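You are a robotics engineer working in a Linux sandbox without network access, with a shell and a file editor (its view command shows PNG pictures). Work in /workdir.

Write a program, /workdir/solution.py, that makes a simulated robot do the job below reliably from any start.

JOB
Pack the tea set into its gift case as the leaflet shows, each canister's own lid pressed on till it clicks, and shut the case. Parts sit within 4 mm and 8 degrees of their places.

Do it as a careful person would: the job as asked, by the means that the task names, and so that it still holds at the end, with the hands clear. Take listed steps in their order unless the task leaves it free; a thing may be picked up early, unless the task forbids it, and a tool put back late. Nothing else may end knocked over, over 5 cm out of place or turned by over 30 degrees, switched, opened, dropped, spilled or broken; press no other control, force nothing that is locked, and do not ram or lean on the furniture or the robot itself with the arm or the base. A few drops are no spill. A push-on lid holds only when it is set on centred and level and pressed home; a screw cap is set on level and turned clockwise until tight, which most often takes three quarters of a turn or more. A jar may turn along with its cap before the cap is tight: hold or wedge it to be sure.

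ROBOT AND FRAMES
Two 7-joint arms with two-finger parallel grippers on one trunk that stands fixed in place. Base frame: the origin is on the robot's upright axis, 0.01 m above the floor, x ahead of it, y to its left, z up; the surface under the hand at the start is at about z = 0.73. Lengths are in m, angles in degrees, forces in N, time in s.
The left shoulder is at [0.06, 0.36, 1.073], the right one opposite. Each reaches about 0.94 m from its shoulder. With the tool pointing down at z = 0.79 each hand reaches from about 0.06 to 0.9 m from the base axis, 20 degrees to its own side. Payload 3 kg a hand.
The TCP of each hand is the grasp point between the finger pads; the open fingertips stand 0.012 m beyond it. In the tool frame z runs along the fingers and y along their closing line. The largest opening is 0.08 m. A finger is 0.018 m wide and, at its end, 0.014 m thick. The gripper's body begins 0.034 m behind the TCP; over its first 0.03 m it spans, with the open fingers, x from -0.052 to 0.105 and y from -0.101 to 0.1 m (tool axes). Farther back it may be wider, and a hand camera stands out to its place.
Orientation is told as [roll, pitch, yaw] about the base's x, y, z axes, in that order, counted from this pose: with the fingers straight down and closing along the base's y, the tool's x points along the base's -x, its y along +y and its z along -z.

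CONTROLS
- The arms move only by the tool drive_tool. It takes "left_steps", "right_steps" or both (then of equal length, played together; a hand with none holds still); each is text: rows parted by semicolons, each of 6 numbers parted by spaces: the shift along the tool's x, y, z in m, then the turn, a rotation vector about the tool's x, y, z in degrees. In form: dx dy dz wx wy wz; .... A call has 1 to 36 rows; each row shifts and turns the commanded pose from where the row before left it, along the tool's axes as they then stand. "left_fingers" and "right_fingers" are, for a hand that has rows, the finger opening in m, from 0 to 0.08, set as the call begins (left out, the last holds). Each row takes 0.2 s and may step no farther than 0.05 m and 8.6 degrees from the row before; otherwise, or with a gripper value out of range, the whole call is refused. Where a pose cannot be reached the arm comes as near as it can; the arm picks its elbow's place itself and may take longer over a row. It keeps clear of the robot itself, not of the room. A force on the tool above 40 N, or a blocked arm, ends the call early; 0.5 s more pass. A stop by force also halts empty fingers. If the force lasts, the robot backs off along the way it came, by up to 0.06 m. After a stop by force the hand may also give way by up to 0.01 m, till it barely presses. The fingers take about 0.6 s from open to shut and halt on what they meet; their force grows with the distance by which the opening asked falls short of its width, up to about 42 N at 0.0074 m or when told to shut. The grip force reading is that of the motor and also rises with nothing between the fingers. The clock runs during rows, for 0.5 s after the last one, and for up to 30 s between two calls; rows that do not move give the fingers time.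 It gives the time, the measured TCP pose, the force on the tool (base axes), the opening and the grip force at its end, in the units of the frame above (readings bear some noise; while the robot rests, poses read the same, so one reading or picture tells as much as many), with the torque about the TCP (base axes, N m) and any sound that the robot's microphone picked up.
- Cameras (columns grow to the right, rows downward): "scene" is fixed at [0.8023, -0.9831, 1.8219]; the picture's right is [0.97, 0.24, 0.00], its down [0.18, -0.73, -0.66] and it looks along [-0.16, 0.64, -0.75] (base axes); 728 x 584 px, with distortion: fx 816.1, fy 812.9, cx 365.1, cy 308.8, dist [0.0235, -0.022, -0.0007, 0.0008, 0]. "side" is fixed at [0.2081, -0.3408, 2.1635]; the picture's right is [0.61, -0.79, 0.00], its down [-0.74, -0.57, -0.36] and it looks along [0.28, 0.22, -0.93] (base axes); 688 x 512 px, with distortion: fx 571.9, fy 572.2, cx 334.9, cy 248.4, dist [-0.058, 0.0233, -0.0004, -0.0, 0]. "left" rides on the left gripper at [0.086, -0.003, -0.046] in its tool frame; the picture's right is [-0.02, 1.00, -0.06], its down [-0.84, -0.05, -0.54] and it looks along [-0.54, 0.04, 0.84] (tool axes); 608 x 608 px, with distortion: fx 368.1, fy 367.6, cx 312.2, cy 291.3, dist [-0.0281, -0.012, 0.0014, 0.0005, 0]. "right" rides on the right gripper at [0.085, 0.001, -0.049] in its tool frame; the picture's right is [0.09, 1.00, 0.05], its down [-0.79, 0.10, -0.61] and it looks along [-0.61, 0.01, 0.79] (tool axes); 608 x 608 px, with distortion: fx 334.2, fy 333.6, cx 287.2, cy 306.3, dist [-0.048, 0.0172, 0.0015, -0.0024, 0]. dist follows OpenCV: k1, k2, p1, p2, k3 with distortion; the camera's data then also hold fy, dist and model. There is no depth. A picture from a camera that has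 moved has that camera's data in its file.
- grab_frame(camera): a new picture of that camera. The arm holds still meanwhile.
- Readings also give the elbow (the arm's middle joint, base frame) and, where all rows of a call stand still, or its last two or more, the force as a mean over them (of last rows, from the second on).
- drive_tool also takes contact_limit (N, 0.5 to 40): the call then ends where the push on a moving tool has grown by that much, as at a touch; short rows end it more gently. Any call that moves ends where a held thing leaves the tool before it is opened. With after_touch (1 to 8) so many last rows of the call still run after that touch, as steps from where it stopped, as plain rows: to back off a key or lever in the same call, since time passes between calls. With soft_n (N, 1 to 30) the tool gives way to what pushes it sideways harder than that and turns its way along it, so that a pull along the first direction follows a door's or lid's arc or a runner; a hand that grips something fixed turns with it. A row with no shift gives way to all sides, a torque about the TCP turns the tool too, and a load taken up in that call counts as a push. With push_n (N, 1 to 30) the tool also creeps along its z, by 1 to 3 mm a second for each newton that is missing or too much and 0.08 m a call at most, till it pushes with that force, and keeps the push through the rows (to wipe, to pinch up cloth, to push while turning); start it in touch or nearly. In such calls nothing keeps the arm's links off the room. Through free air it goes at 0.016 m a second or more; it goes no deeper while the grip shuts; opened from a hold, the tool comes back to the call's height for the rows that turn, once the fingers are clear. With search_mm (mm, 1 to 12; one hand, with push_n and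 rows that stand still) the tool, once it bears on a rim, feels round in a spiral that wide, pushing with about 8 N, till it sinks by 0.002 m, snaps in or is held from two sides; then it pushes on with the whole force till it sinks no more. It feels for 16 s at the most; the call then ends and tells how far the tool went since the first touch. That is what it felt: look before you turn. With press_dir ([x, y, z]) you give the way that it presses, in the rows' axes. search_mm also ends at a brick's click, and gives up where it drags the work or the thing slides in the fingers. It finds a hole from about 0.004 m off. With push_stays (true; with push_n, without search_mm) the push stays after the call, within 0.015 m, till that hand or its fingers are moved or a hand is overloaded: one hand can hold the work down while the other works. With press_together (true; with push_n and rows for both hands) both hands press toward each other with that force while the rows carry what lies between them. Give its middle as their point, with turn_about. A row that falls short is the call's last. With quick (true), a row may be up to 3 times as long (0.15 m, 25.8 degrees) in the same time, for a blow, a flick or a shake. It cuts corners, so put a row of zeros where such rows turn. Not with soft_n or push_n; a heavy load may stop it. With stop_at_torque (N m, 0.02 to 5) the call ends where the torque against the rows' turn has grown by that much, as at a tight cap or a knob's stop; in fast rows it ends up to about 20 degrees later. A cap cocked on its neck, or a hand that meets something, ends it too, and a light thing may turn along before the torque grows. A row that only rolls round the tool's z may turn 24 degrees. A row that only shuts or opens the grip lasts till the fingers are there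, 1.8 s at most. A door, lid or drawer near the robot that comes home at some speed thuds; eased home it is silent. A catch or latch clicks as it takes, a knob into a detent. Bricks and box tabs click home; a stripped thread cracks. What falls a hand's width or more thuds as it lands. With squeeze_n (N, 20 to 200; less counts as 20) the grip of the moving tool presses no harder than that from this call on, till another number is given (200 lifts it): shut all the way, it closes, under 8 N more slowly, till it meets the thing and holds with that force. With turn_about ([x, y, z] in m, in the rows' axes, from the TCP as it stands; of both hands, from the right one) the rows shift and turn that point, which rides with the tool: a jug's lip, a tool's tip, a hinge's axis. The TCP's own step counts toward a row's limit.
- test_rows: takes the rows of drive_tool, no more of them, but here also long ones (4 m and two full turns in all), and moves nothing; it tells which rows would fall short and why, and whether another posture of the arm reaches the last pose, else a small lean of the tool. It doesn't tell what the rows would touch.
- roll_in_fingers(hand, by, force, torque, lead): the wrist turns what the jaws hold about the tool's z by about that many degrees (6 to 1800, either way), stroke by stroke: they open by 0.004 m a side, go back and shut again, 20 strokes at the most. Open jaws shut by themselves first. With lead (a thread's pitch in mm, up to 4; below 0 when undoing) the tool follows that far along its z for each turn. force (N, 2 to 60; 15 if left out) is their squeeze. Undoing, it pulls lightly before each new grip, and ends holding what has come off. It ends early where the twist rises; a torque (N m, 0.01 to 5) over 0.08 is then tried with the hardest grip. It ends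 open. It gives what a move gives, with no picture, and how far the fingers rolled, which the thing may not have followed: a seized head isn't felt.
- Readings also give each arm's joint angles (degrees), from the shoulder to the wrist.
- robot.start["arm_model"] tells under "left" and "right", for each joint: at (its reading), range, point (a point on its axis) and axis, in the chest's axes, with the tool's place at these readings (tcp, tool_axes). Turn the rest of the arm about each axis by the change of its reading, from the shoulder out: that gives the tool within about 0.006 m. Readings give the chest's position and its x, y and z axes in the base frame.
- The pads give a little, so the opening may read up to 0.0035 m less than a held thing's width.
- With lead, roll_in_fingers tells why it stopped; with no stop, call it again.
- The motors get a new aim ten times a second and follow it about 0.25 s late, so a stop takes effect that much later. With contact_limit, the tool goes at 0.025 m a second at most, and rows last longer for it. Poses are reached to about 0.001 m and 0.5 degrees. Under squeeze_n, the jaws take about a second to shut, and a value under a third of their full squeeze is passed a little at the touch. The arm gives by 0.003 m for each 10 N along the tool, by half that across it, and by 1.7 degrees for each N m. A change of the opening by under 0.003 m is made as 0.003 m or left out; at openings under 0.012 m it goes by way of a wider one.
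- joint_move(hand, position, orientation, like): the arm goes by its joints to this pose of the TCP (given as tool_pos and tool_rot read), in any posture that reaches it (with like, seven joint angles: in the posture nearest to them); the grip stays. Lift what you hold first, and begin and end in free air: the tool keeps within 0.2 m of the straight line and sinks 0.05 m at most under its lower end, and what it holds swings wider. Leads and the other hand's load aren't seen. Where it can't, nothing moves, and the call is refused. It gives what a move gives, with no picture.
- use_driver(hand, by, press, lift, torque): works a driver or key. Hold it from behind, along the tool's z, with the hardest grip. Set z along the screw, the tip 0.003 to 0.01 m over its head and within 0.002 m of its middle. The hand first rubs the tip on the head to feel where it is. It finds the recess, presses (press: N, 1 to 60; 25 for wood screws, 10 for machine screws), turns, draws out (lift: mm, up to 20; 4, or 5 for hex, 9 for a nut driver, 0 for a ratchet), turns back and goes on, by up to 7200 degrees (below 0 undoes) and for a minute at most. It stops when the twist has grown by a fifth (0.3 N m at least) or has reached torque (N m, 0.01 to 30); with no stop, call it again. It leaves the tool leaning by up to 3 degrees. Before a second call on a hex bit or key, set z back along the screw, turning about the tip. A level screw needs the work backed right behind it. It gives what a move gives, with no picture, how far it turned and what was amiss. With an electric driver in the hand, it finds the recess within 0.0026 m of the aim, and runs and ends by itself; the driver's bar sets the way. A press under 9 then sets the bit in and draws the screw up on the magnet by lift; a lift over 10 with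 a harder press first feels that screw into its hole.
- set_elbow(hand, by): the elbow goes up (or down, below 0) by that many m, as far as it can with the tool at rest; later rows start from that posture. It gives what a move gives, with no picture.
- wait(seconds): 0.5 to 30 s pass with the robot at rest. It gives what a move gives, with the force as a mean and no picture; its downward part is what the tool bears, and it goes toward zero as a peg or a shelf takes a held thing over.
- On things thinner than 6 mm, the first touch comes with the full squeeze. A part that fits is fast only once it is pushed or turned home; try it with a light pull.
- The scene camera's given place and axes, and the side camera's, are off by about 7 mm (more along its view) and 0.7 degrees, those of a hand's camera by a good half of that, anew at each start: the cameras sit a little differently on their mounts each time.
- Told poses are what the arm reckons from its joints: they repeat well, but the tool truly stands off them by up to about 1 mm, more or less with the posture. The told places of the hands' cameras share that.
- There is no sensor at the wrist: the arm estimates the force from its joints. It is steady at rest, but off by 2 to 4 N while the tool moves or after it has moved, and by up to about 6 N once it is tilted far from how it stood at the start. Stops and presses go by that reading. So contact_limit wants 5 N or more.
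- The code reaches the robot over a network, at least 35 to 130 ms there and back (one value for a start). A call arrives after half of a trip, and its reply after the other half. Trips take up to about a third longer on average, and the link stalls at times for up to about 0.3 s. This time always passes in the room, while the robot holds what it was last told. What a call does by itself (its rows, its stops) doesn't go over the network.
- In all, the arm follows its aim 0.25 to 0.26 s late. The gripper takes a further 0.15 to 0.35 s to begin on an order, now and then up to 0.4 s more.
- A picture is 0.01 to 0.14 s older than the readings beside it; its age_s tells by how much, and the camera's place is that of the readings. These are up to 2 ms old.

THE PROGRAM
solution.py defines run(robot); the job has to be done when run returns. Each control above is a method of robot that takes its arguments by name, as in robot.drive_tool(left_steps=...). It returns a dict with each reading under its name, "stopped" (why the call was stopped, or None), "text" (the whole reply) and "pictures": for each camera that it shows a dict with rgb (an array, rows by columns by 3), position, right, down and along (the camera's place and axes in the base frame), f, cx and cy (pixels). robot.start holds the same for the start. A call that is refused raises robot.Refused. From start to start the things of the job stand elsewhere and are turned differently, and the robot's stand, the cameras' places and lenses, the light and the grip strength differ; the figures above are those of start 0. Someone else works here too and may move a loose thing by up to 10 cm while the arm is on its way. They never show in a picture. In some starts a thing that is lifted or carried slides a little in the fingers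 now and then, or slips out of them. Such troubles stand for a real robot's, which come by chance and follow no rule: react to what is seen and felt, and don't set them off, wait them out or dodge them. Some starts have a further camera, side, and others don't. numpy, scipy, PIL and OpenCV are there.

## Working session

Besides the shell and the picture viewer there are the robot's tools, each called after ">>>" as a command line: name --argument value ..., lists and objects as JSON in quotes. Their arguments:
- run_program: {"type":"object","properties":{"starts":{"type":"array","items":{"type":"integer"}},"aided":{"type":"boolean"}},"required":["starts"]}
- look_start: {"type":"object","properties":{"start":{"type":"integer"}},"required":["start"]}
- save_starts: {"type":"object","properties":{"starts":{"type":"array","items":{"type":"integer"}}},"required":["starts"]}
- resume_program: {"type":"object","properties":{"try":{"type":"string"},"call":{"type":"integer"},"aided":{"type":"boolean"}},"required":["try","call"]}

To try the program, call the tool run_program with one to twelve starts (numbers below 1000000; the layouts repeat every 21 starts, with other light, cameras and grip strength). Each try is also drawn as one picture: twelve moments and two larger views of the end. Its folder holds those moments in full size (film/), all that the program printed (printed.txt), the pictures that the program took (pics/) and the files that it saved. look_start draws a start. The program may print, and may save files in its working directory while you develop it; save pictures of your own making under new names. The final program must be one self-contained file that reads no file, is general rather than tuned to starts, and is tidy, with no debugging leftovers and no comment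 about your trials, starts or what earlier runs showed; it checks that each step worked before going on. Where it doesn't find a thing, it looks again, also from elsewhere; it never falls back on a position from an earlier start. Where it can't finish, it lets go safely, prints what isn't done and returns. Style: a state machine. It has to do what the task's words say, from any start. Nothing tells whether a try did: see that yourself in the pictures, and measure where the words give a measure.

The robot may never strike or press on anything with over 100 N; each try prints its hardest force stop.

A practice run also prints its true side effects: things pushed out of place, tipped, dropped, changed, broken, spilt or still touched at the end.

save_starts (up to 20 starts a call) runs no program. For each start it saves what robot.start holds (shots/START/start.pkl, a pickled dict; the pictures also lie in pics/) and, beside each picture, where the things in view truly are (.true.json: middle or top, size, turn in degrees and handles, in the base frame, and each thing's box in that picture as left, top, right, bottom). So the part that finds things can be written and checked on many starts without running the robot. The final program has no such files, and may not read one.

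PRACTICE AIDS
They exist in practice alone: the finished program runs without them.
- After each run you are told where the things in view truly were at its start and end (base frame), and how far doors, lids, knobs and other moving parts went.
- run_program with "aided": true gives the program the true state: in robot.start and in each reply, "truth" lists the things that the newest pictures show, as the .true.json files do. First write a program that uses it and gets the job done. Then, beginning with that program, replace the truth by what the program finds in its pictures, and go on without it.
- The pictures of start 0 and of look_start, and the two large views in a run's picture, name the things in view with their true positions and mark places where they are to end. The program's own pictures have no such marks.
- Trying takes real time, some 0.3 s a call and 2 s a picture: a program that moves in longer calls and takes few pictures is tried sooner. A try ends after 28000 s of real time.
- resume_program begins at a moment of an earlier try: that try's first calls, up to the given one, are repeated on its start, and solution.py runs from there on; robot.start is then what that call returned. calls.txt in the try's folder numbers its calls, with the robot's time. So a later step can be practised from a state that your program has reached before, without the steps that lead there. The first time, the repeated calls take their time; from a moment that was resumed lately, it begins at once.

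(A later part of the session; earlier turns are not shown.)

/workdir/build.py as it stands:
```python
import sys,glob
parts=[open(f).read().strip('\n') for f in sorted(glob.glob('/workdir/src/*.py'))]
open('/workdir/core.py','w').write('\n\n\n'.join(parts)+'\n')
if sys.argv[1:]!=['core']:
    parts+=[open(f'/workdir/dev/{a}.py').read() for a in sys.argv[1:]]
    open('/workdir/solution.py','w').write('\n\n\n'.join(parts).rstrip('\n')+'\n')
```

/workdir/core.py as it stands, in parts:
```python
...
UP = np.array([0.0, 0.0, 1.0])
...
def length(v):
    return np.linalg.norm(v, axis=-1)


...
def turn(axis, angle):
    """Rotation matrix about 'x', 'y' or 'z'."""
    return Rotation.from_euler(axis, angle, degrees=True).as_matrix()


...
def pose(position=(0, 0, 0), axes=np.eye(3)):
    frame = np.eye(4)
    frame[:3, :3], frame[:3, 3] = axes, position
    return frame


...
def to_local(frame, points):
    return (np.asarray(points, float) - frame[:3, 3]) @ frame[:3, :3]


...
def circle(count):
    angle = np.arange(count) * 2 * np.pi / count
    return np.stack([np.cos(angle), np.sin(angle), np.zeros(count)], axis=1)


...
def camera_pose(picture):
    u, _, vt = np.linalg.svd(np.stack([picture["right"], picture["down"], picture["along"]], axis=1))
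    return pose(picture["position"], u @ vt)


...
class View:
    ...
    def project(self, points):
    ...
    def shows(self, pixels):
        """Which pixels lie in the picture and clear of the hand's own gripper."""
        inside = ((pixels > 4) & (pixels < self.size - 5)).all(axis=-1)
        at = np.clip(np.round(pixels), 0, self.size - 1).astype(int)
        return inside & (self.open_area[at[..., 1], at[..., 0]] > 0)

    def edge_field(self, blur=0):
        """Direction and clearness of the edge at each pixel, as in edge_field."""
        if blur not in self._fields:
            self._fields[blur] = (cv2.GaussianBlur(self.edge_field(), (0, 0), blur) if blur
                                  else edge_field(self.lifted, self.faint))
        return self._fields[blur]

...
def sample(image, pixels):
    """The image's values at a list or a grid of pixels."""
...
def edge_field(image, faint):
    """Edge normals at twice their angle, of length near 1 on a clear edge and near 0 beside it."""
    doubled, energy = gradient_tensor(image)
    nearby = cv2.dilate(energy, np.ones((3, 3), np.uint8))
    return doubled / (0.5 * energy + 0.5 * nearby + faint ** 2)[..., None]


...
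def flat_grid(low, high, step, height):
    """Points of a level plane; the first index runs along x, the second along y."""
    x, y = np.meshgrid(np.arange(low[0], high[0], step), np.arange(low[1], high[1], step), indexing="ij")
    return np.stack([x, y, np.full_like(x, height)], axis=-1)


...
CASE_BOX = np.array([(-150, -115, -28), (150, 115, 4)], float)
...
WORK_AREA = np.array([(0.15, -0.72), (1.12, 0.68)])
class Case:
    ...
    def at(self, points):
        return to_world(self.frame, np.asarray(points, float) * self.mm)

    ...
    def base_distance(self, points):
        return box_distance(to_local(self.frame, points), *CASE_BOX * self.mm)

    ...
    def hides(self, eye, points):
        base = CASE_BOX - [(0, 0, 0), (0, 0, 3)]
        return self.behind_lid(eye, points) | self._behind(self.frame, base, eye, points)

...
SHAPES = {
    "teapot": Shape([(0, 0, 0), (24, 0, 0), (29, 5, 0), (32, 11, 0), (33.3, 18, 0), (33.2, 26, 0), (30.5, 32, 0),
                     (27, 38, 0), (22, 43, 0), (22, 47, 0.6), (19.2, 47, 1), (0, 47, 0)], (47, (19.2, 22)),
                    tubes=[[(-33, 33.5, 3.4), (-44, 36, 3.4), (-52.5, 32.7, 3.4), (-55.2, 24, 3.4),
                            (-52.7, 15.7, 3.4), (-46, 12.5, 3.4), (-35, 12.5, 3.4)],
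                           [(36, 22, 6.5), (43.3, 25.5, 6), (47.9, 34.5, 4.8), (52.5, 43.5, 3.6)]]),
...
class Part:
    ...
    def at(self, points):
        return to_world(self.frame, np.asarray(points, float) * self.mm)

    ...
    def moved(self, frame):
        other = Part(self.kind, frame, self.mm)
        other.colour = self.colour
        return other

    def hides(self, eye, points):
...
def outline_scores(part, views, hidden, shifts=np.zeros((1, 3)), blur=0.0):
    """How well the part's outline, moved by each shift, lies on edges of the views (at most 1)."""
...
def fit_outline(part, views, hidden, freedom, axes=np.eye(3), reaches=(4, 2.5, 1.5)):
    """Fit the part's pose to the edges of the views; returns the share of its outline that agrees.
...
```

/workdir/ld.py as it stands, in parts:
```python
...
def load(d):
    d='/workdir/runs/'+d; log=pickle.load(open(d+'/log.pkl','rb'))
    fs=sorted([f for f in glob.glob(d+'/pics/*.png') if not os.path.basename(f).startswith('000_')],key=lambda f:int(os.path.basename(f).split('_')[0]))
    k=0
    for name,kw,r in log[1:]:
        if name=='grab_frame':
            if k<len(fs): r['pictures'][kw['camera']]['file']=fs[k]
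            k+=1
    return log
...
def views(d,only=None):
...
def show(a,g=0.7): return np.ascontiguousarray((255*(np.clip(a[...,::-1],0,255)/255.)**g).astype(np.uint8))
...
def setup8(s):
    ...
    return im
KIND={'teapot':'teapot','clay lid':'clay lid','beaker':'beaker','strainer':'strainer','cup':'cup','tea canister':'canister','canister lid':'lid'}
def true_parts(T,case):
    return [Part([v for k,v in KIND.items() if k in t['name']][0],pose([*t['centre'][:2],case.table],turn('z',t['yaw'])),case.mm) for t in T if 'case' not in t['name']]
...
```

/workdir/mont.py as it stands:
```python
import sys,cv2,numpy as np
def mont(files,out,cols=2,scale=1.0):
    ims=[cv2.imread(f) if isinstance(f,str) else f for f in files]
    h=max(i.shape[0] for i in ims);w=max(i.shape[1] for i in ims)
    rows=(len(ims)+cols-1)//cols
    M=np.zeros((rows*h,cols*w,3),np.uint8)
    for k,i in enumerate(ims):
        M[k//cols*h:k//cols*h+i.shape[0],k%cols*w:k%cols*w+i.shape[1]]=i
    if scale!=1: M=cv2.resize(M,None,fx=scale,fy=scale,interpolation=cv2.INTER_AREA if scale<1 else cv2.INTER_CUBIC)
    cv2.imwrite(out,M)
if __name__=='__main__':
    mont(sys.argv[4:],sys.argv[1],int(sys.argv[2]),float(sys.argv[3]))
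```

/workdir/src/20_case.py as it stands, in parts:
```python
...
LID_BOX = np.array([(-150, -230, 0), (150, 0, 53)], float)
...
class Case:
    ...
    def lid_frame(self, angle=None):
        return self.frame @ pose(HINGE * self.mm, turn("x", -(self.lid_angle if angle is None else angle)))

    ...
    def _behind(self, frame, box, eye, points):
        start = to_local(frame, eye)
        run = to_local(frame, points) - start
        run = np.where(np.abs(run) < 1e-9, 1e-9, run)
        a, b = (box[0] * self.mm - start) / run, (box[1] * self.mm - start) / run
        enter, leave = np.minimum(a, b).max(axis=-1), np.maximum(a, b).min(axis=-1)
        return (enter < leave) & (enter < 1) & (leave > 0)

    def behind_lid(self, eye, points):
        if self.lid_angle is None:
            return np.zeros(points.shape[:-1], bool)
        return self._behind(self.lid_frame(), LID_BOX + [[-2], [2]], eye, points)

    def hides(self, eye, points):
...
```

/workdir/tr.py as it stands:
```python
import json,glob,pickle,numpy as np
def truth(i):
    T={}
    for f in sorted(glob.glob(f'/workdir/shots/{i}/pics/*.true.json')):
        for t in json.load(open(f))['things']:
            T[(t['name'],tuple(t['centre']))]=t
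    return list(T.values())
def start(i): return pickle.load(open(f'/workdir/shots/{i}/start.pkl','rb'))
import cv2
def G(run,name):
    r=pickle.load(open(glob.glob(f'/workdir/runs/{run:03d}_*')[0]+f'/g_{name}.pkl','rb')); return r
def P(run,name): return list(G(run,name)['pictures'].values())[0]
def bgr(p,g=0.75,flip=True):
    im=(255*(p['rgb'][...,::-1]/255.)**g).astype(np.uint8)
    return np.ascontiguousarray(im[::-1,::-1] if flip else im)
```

View /workdir/view/a.png

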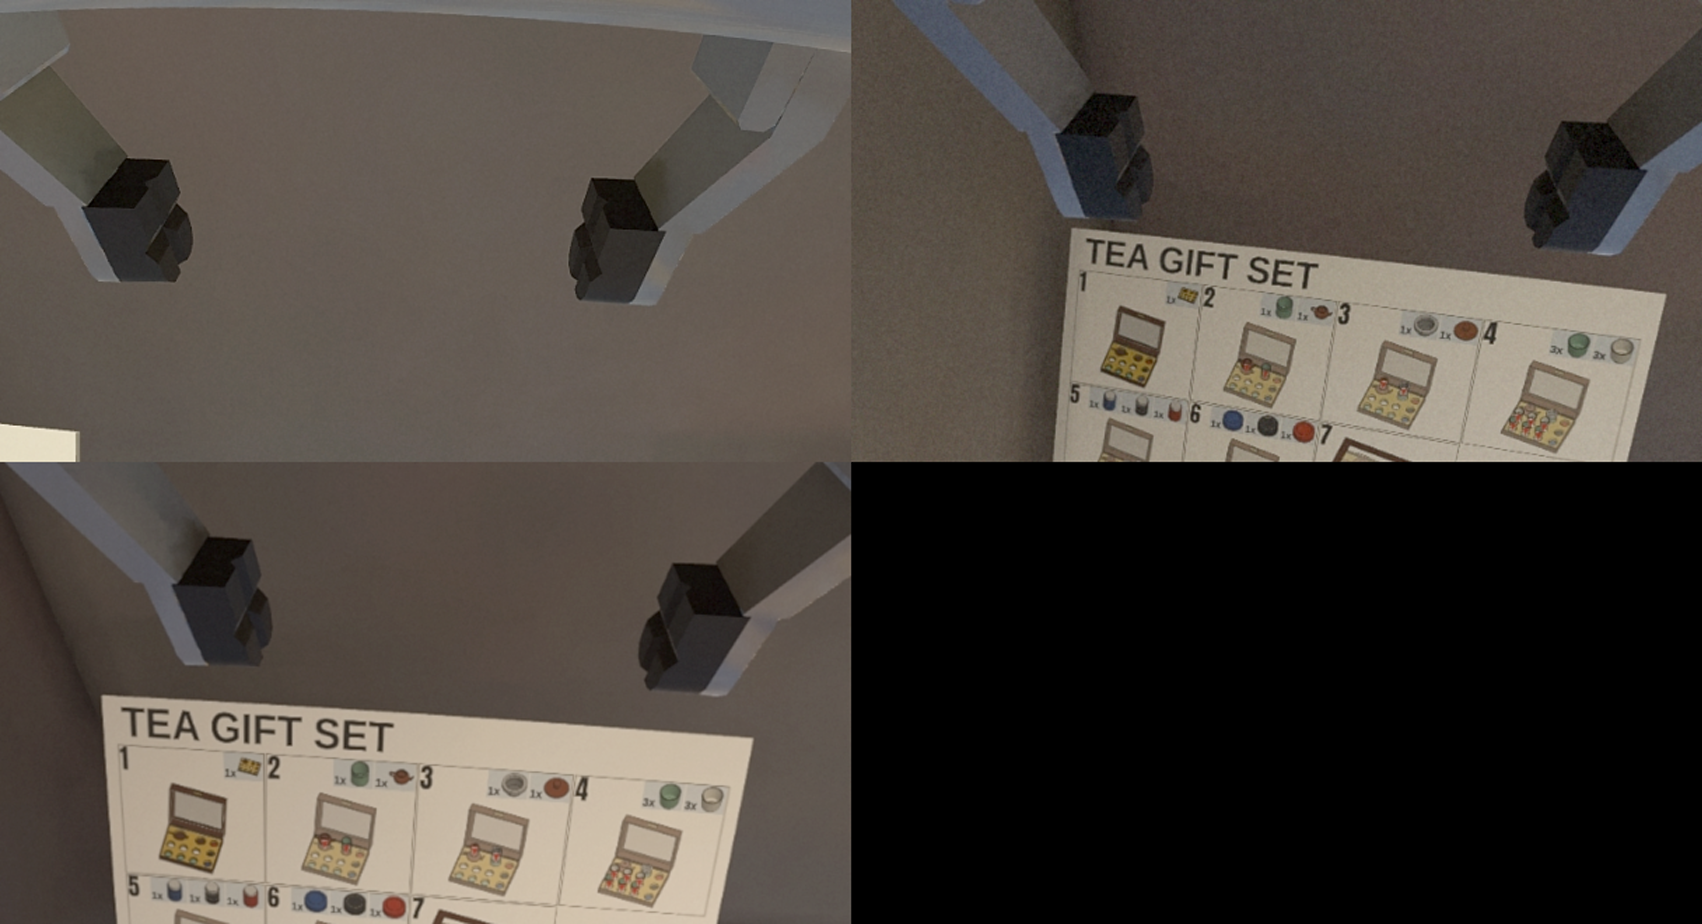

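```bash
cd /workdir && rm -f view/*; sed -i 's/WORK_AREA = .*/WORK_AREA = np.array([(0.15, -0.75), (1.15, 0.95)])/' src/20_case.py; python3 build.py core; cat > t1.py <<'E'
from ld import *
ims=[]
for s in (11,):
    case,V,cal,cl,T=setup8(s)
    ims+=[show(v.rgb)[::-1,::-1] for v in cal[:12]]
mont(ims,'view/a.png',4,0.7)
ims=[]
for i in range(20):
    st=tr.start(i); p=st['pictures']['scene']; fr=camera_pose(p)
    g=flat_grid((0.1,-0.9),(1.3,1.1),0.005,0.74)[::-1,::-1]; l=to_local(fr,g); px=l[...,:2]/l[...,2:]*p['f']+[p['cx'],p['cy']]
    im=show(cv2.remap(p['rgb'],px.astype(np.float32),None,cv2.INTER_LINEAR).astype(float))
    for y in (-.36,.36): cv2.circle(im,(int((1.1-y)/.005),239),4,(0,255,255),-1); cv2.circle(im,(int((1.1-y)/.005),248),160,(0,255,255),1)
    cv2.putText(im,str(i),(3,14),0,.5,(255,255,255),1)
    ims.append(im)
mont(ims,'view/b.png',4)
E
python3 t1.py
```

```text
(no output)
```

View /workdir/view/a.png

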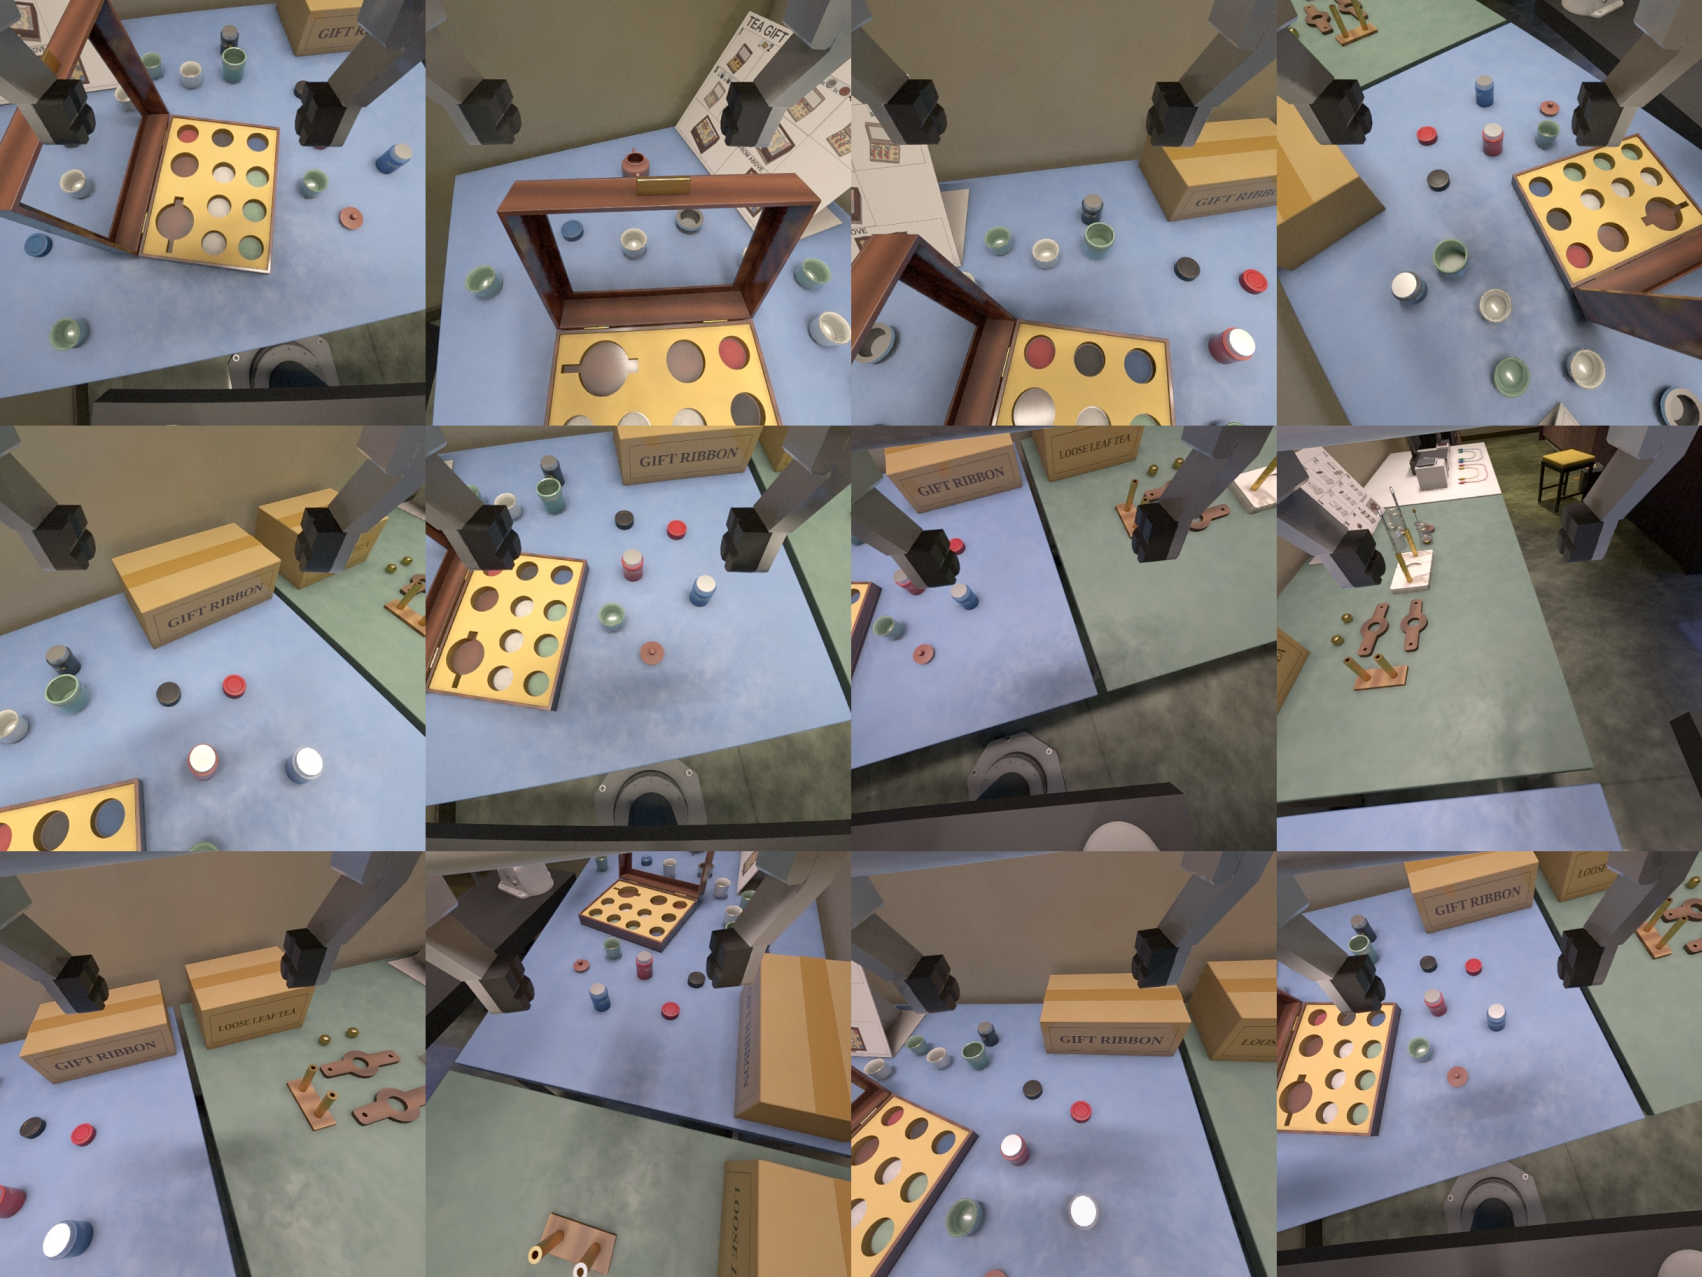

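View /workdir/view/b.png

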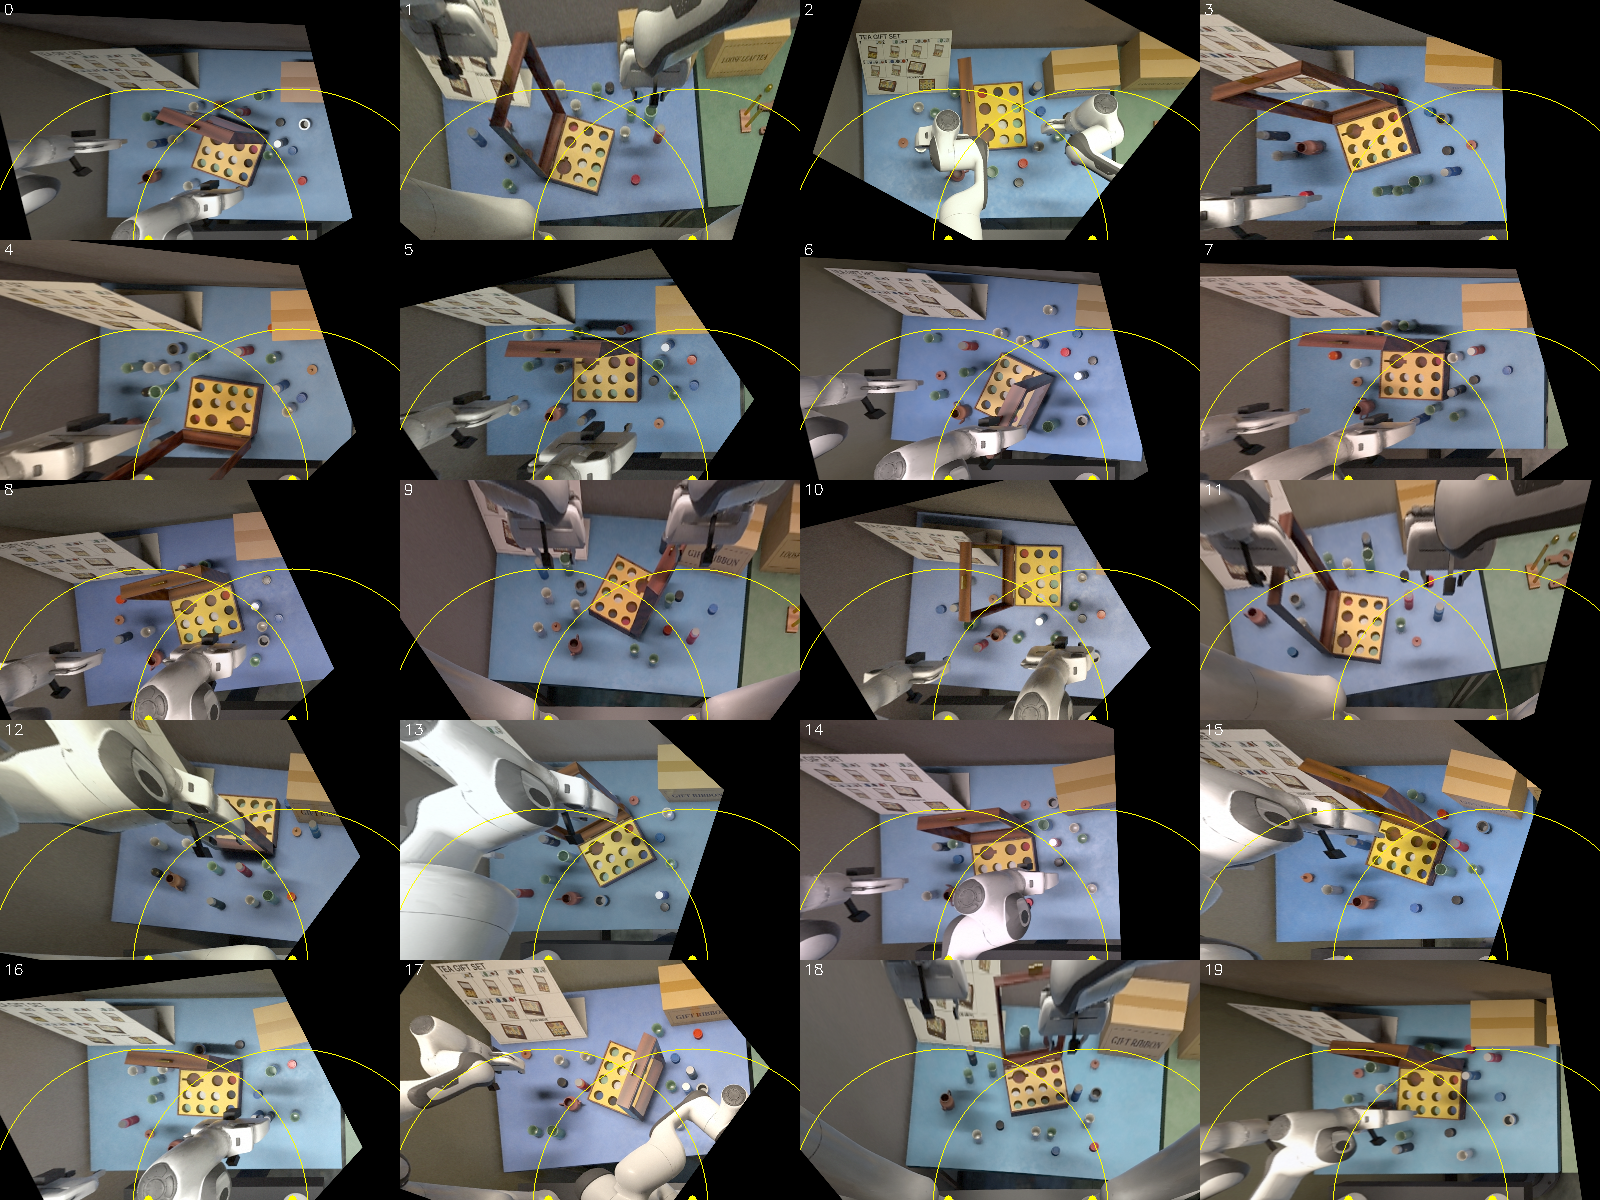

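```bash
cd /workdir
cat > t1.py <<'E'
from ld import *
rows=[]
for s in (24,6,33,11):
    log=load(f'008_start{s}'); last=log[0][2]
    for name,kw,r in log[1:]:
        if isinstance(r,str): print(s,name,np.round(kw['position'],2),np.round(kw['like']),last[kw['hand']+'_joint angles'],last[kw['hand']+'_tool_pos']); continue
        if 'time' not in r: prev='pic'; continue
        if name=='joint_move':
            k=kw['hand']+'_joint angles'; d=np.abs(np.array(r[k])-last[k])
            rows.append([d.max(),d.argmax(),length(np.array(r[kw['hand']+'_tool_pos'])-last[kw['hand']+'_tool_pos']),r['time']-last['time']])
        last=r; prev=name
rows=np.array(sorted(rows)); print(rows[::5].round(2).tolist())
print(log[0][2]['arm_model']['left'])
E
python3 t1.py
cat > src/40_search.py <<'E'
# ---------------------------------------------------------------- finding things

# Typical tints (see tint) of the parts, and of the floors of their wells.
PART_TINTS = {
    "cup": {"green": (0.2, -0.5), "white": (0.4, -0.4)},
    "canister": {"blue": (-0.3, 0.2), "black": (0.2, -0.15), "red": (1.0, -0.1)},
    "lid": {"blue": (-0.2, 0.0), "black": (0.4, -0.35), "red": (1.4, -0.35)},
}
FLOOR_TINTS = {
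    "cup": {"green": (0.3, -0.6), "white": (0.5, -0.45)},
    "canister": {"blue": (0.0, -0.1), "black": (0.5, -0.45), "red": (1.3, -0.4)},
}


class Sight:
    """A level piece of plane as one view shows it: an image with rows along x and columns along y."""

    def __init__(self, view, grid, case):
        coarse = cv2.resize(grid, None, fx=0.25, fy=0.25, interpolation=cv2.INTER_LINEAR)
        rays = view.eye - coarse
        sharpness = np.minimum(1, 0.2 * rays[..., 2] ** 2 / length(rays) ** 4) ** 0.5
        layers = np.dstack([view.project(coarse), sharpness * ~case.hides(view.eye, coarse)]).astype(np.float32)
        layers = cv2.resize(np.pad(layers, ((0, 1), (0, 1), (0, 0)), "edge"), None, fx=4, fy=4)
        layers = layers[:grid.shape[0], :grid.shape[1]]
        self.pixels = np.ascontiguousarray(layers[..., :2])
        self.weight = layers[..., 2] * view.shows(self.pixels)


def chroma(rgb):
    """Red and blue against green, as logarithms."""
    return np.log((rgb[..., ::2] + 6) / (rgb[..., 1:2] + 6))


def learn_table_colour(case, views):
    """Note for each camera what the table round the case looks like."""
    around = (case.at(circle(60)[:, None] * np.array([[200], [230], [260]]) + UP * CASE_BOX[0, 2])).reshape(-1, 3)
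    for mount in dict.fromkeys(view.mount for view in views):
        colours = []
        for view in views:
            pixels = view.project(around)
            if view.mount is mount:
                colours.append(sample(view.rgb, pixels[view.shows(pixels) & ~case.hides(view.eye, around)]))
        colours = chroma(np.vstack(colours))
        blueness = colours[:, 1] - colours[:, 0]
        mount.table_colour = np.median(colours[blueness >= np.percentile(blueness, 40)], axis=0)


def tint(spots, views, hidden):
    """The colour, against that of the table, at the points that spots(eye) gives; None if unseen."""
    colours = []
    for view in views:
        points = spots(view.eye)
        pixels = view.project(points)
        seen = view.shows(pixels) & ~hidden(view.eye, points)
        colours.append(chroma(sample(view.rgb, pixels[seen])) - view.mount.table_colour)
    colours = np.vstack(colours)
    return np.median(colours, axis=0) if len(colours) else None


def name_colours(tints, names, typical):
    """Share the colour names out among the tints, each name once."""
    cost = [[0.5 if found is None else length(found - typical[name]) ** 2 for name in names] for found in tints]
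    return [names[k] for k in linear_sum_assignment(np.reshape(cost, (len(tints), len(names))))[1]]


def find_circles(views, case, area, height, radii, count):
    """The places in a level plane where the views best agree on circles of these radii."""
    step = 0.002
    grid = flat_grid(*area, step, height)
    edges, weights = np.zeros(grid.shape[:2] + (2,), np.float32), np.zeros(grid.shape[:2], np.float32)
    for view in views:
        sight = Sight(view, grid, case)
        edges += edge_field(sample(view.lifted, sight.pixels), view.faint) * sight.weight[..., None]
        weights += sight.weight
    x, y, _ = np.moveaxis(flat_grid((-18, -18), (19, 19), 1.0, 0.0) * step, -1, 0)
    ring = sum(np.exp(-((np.hypot(x, y) - radius) / step) ** 2) for radius in radii)
    ring, angle = ring / ring.sum(), 2 * np.arctan2(x, y)
    score = (cv2.filter2D(edges[..., 0], -1, ring * np.cos(angle))
             + cv2.filter2D(edges[..., 1], -1, ring * np.sin(angle))) / (cv2.filter2D(weights, -1, ring) + 0.5)
    best = (score == ndimage.maximum_filter(score, 15)) & (score > 0.08)
    return grid[best][np.argsort(-score[best])[:count]]


def best_views(part, views, hidden, count=6):
    """The views that show the part largest and most completely."""
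    points = part.at(circle(8) * part.shape.radius + UP * part.shape.top[0])
    worth = [(view.shows(view.project(points)) & ~hidden(view.eye, points)).mean() ** 2
             / length(view.eye - part.foot) for view in views]
    return [views[k] for k in np.argsort(worth)[::-1][:count] if worth[k] > 0.5]


def turn_to_outline(part, views, hidden):
    """Turn the part about its axis to where its outline matches best."""
    frames = [part.frame @ pose(axes=turn("z", angle)) for angle in range(0, 360, 3)]
    part.frame = max(frames, key=lambda frame: outline_scores(part.moved(frame), views[:4], hidden, blur=1)[0])


def standing_candidates(kind, count, views, case, area):
    """Possible parts of this kind that stand on the table, each with its score."""
    height, radii = SHAPES[kind].top
    for top in find_circles(views, case, area, case.table + height * case.mm, np.array(radii) * case.mm, count):
        part = Part(kind, pose([*top[:2], case.table]), case.mm)
        showing = best_views(part, views, case.hides)
        if showing and case.base_distance(part.foot) > 0.015:
            fit_outline(part, showing, case.hides, [0.002, 0.002, 0.0005, 0, 0, 0], reaches=(2.5, 1.5))
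            yield outline_scores(part, showing, case.hides)[0], part
E
python3 build.py core; cat > t2.py <<'E'
from ld import *
import time,sys
for s in map(int,sys.argv[1:]):
    case,V,cal,cl,T=setup8(s); tp=true_parts(T,case); t0=time.time()
    for kind,n in (('teapot',1),('clay lid',1),('beaker',1),('strainer',1),('cup',6),('canister',3),('lid',3)):
        out=[]
        for sc,p in standing_candidates(kind,n+4,cal,case,WORK_AREA):
            t=min(tp,key=lambda t:length(t.foot-p.foot)); d=length(t.foot-p.foot)*1e3
            out.append(('%.2f'%sc)+('*%.1f'%d if t.kind==kind and d<10 else '(%s)'%t.kind[:3] if d<30 else '(-)'))
        print(s,kind,' '.join(out))
    print(time.time()-t0)
E
python3 t2.py 24 6 33 11
```

```text
11 joint_move [0.48 0.27 1.12] [56. 48. -0. 39.  0. 93. 65.] [0.1, -51.1, 0.0, 142.7, 0.0, 88.3, 0.3] [0.3403, -0.3595, 1.2005]
11 joint_move [0.48 0.25 1.12] [55. 41. -0. 50.  0. 88. 44.] [0.1, -51.1, 0.0, 142.7, 0.0, 88.3, 0.3] [0.3403, -0.3595, 1.2005]
[[9.5, 3.0, 0.07, 1.1], [23.9, 6.0, 0.17, 1.6], [25.9, 1.0, 0.1, 1.5], [26.5, 1.0, 0.18, 2.3], [32.6, 1.0, 0.21, 1.7], [33.0, 3.0, 0.24, 1.8], [43.4, 0.0, 0.53, 2.8], [46.0, 1.0, 0.32, 2.4], [46.5, 1.0, 0.33, 2.1], [50.6, 5.0, 0.25, 2.0], [57.2, 5.0, 0.07, 2.5], [60.9, 6.0, 0.13, 2.2], [66.0, 6.0, 0.16, 2.5], [66.9, 6.0, 0.16, 2.6], [68.9, 1.0, 0.37, 3.9], [69.9, 6.0, 0.18, 2.6], [70.5, 6.0, 0.18, 2.7], [71.4, 6.0, 0.09, 2.5], [76.6, 6.0, 0.21, 3.5], [81.3, 6.0, 0.06, 2.7], [83.4, 6.0, 0.33, 2.7], [89.0, 6.0, 0.34, 2.9], [95.7, 6.0, 0.05, 3.2], [101.6, 6.0, 0.06, 3.2], [107.0, 6.0, 0.05, 3.4], [116.8, 6.0, 0.14, 3.6], [117.2, 6.0, 0.14, 3.7], [119.6, 6.0, 0.31, 3.8], [120.5, 6.0, 0.31, 3.8], [138.0, 6.0, 0.04, 4.1], [167.8, 6.0, 0.38, 4.8], [222.7, 6.0, 0.09, 6.1], [247.1, 6.0, 0.08, 6.6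]]
{'at': [-16.69, -12.34, 1.22, 141.03, 0.37, 51.33, -15.66], 'range': [[-164.0, 164.0], [-99.0, 99.0], [-164.0, 164.0], [6.0, 174.0], [-164.0, 164.0], [-33.0, 179.0], [-209.0, 119.0]], 'point': [[0.06, 0.36, 0.0], [0.06, 0.36, 0.0], [-0.0047, 0.3406, 0.3087], [0.073, 0.3621, 0.3263], [0.4113, 0.4567, 0.1507], [0.4113, 0.4567, 0.1507], [0.496, 0.4805, 0.0436]], 'axis': [[0.0, 0.0, -1.0], [-0.2872, 0.9579, 0.0], [0.2047, 0.0614, -0.9769], [-0.2673, 0.9636, 0.0045], [-0.7514, -0.2114, 0.6251], [-0.2712, 0.9625, -0.0005], [0.0002, 0.0005, 1.0]], 'slides': [False, False, False, False, False, False, False], 'tcp': [0.496, 0.4805, -0.0564], 'tool_axes': [[-1.0, -0.0013, 0.0002], [-0.0013, 1.0, -0.0005], [-0.0002, -0.0005, -1.0]]}
24 teapot 0.31(cup) 0.30(cup) 0.32(cup) 0.43*0.8 0.25(cup)
24 clay lid 0.65*1.0 0.28(lid) 0.32(lid) 0.30(-) 0.34(cup)
24 beaker 0.67*0.5 0.22(tea)
24 strainer 0.78*0.3 0.35(cup) 0.34(cup)
24 cup 0.58*0.6 0.57*0.9 0.52*0.7 0.53*0.6 0.56*0.6 0.55*0.7 0.28(tea)
24 canister 0.72*0.4 0.61*0.3 0.60*0.8 0.23(tea) 0.41(cup) 0.40(cup)
24 lid 0.80*0.5 0.77(-) 0.85*0.3 0.57(cla) 0.32(str) 0.36(cup)
6.6467604637146
6 teapot 0.30(cup) 0.29(cup) 0.43*0.3 0.30(cup) 0.30(can)
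6 clay lid 0.65*1.1 0.42(lid) 0.34(lid) 0.29(-) 0.28(str)
6 beaker 0.55*0.5 0.35(tea) 0.26(can) 0.26(cup) 0.32(can)
6 strainer 0.84*0.6 0.40(cup)
6 cup 0.63*0.6 0.71*0.8 0.68*0.8 0.59*0.3 0.55*1.2 0.66*1.0 0.39(str) 0.39(tea) 0.48(bea)
6 canister 0.74*0.7 0.76*0.5 0.71*0.6 0.23(cup) 0.32(tea) 0.37(bea) 0.27(cup)
6 lid 0.87*1.2 0.80*0.7 0.63(cla) 0.69(-) 0.39(str)
6.335265636444092
33 teapot 0.37(can) 0.31(cup) 0.34(can) 0.39*0.9 0.35(cup)
33 clay lid 0.64*1.6 0.43(lid) 0.37(lid) 0.29(cup) 0.25(-)
33 beaker 0.63*0.3 0.37(tea) 0.33(cup) 0.30(can) 0.31(can)
33 strainer 0.68*1.1 0.40(cup) 0.39(cup) 0.40(cup) 0.37(cup)
33 cup 0.57*0.7 0.61*0.9 0.59*0.9 0.73*0.5 0.55*0.7 0.58*0.2 0.38(bea) 0.41(tea) 0.34(can) 0.39(str)
33 canister 0.78*0.2 0.75*0.7 0.70*1.6 0.38(bea) 0.42(tea) 0.41(cup) 0.44(cup)
33 lid 0.84*0.7 0.71*0.8 0.62(-) 0.56(cla) 0.48(cup) 0.45(cup) 0.44(cup)
5.397639751434326
11 teapot 0.34(cup) 0.31(can) 0.27(cup) 0.30(cup) 0.29(cup)
11 clay lid 0.62*0.5 0.37(lid) 0.34(lid) 0.35(cup)
11 beaker 0.62*0.9 0.31(can) 0.29(cup)
11 strainer 0.29(cup) 0.31(cup)
11 cup 0.51*1.4 0.56*0.9 0.47*0.6 0.48*0.7 0.59*0.7
11 canister 0.71*1.2 0.71*0.6 0.63*0.4 0.42(tea) 0.24(cup) 0.41(-)
11 lid 0.83*1.1 0.81*0.5 0.64(cla) 0.40(cup) 0.30(cup) 0.74(-)
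5.438558578491211
```

```bash
cd /workdir && python3 - <<'E'
s=open('src/20_case.py').read()
s=s.replace('''WORK_AREA =''','''LID_WINDOW = np.array([[(-140, -220, 0), (140, -10, 1)], [(-133, -213, 50), (133, -17, 51)]], float)
WORK_AREA =''',1)
s=s.replace('''        return self._behind(self.lid_frame(), LID_BOX + [[-2], [2]], eye, points)
''','''        frame = self.lid_frame()
        mouth, pane = (self._behind(frame, box, eye, points) for box in LID_WINDOW)
        return self._behind(frame, LID_BOX + [[-2], [2]], eye, points) & ~(mouth & pane)
''')
open('src/20_case.py','w').write(s)
E
python3 build.py core; cat > t1.py <<'E'
from ld import *
ims=[]
for s in (11,33,6):
    case,V,cal,cl,T=setup8(s); learn_table_colour(case,cal)
    print([m.table_colour for m in {v.mount for v in cal}])
    for v in (cal[1],cal[8]):
        c=chroma(cv2.GaussianBlur(v.rgb,(0,0),1.5))-v.mount.table_colour; d=c[...,0]-c[...,1]
        im=show(v.rgb); g=flat_grid(*WORK_AREA,0.006,case.table).reshape(-1,3); h=case.hides(v.eye,g)
        for u in v.project(g[h]): cv2.circle(im,tuple(u.astype(int).tolist()),0,(0,255,0))
        ims+=[im[::-1,::-1],cv2.applyColorMap(np.clip(np.floor(d*10+2)*20,0,255).astype(np.uint8),cv2.COLORMAP_TURBO)[::-1,::-1]]
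bar=cv2.applyColorMap(np.tile(np.repeat(np.arange(13)*20,40).astype(np.uint8),(20,1)),cv2.COLORMAP_TURBO)
ims[1]=ims[1].copy(); ims[1][:20,:520]=bar
mont(ims,'view/a.png',4,0.65)
E
rm -f view/*; python3 t1.py
```

```text
[array([-0.1134,  0.1934], dtype=float32), array([-0.0801,  0.258 ], dtype=float32)]
[array([-0.3599,  0.3511], dtype=float32), array([-0.2323,  0.2902], dtype=float32)]
[array([-0.2989,  0.2364], dtype=float32), array([-0.2274,  0.3041], dtype=float32)]
```

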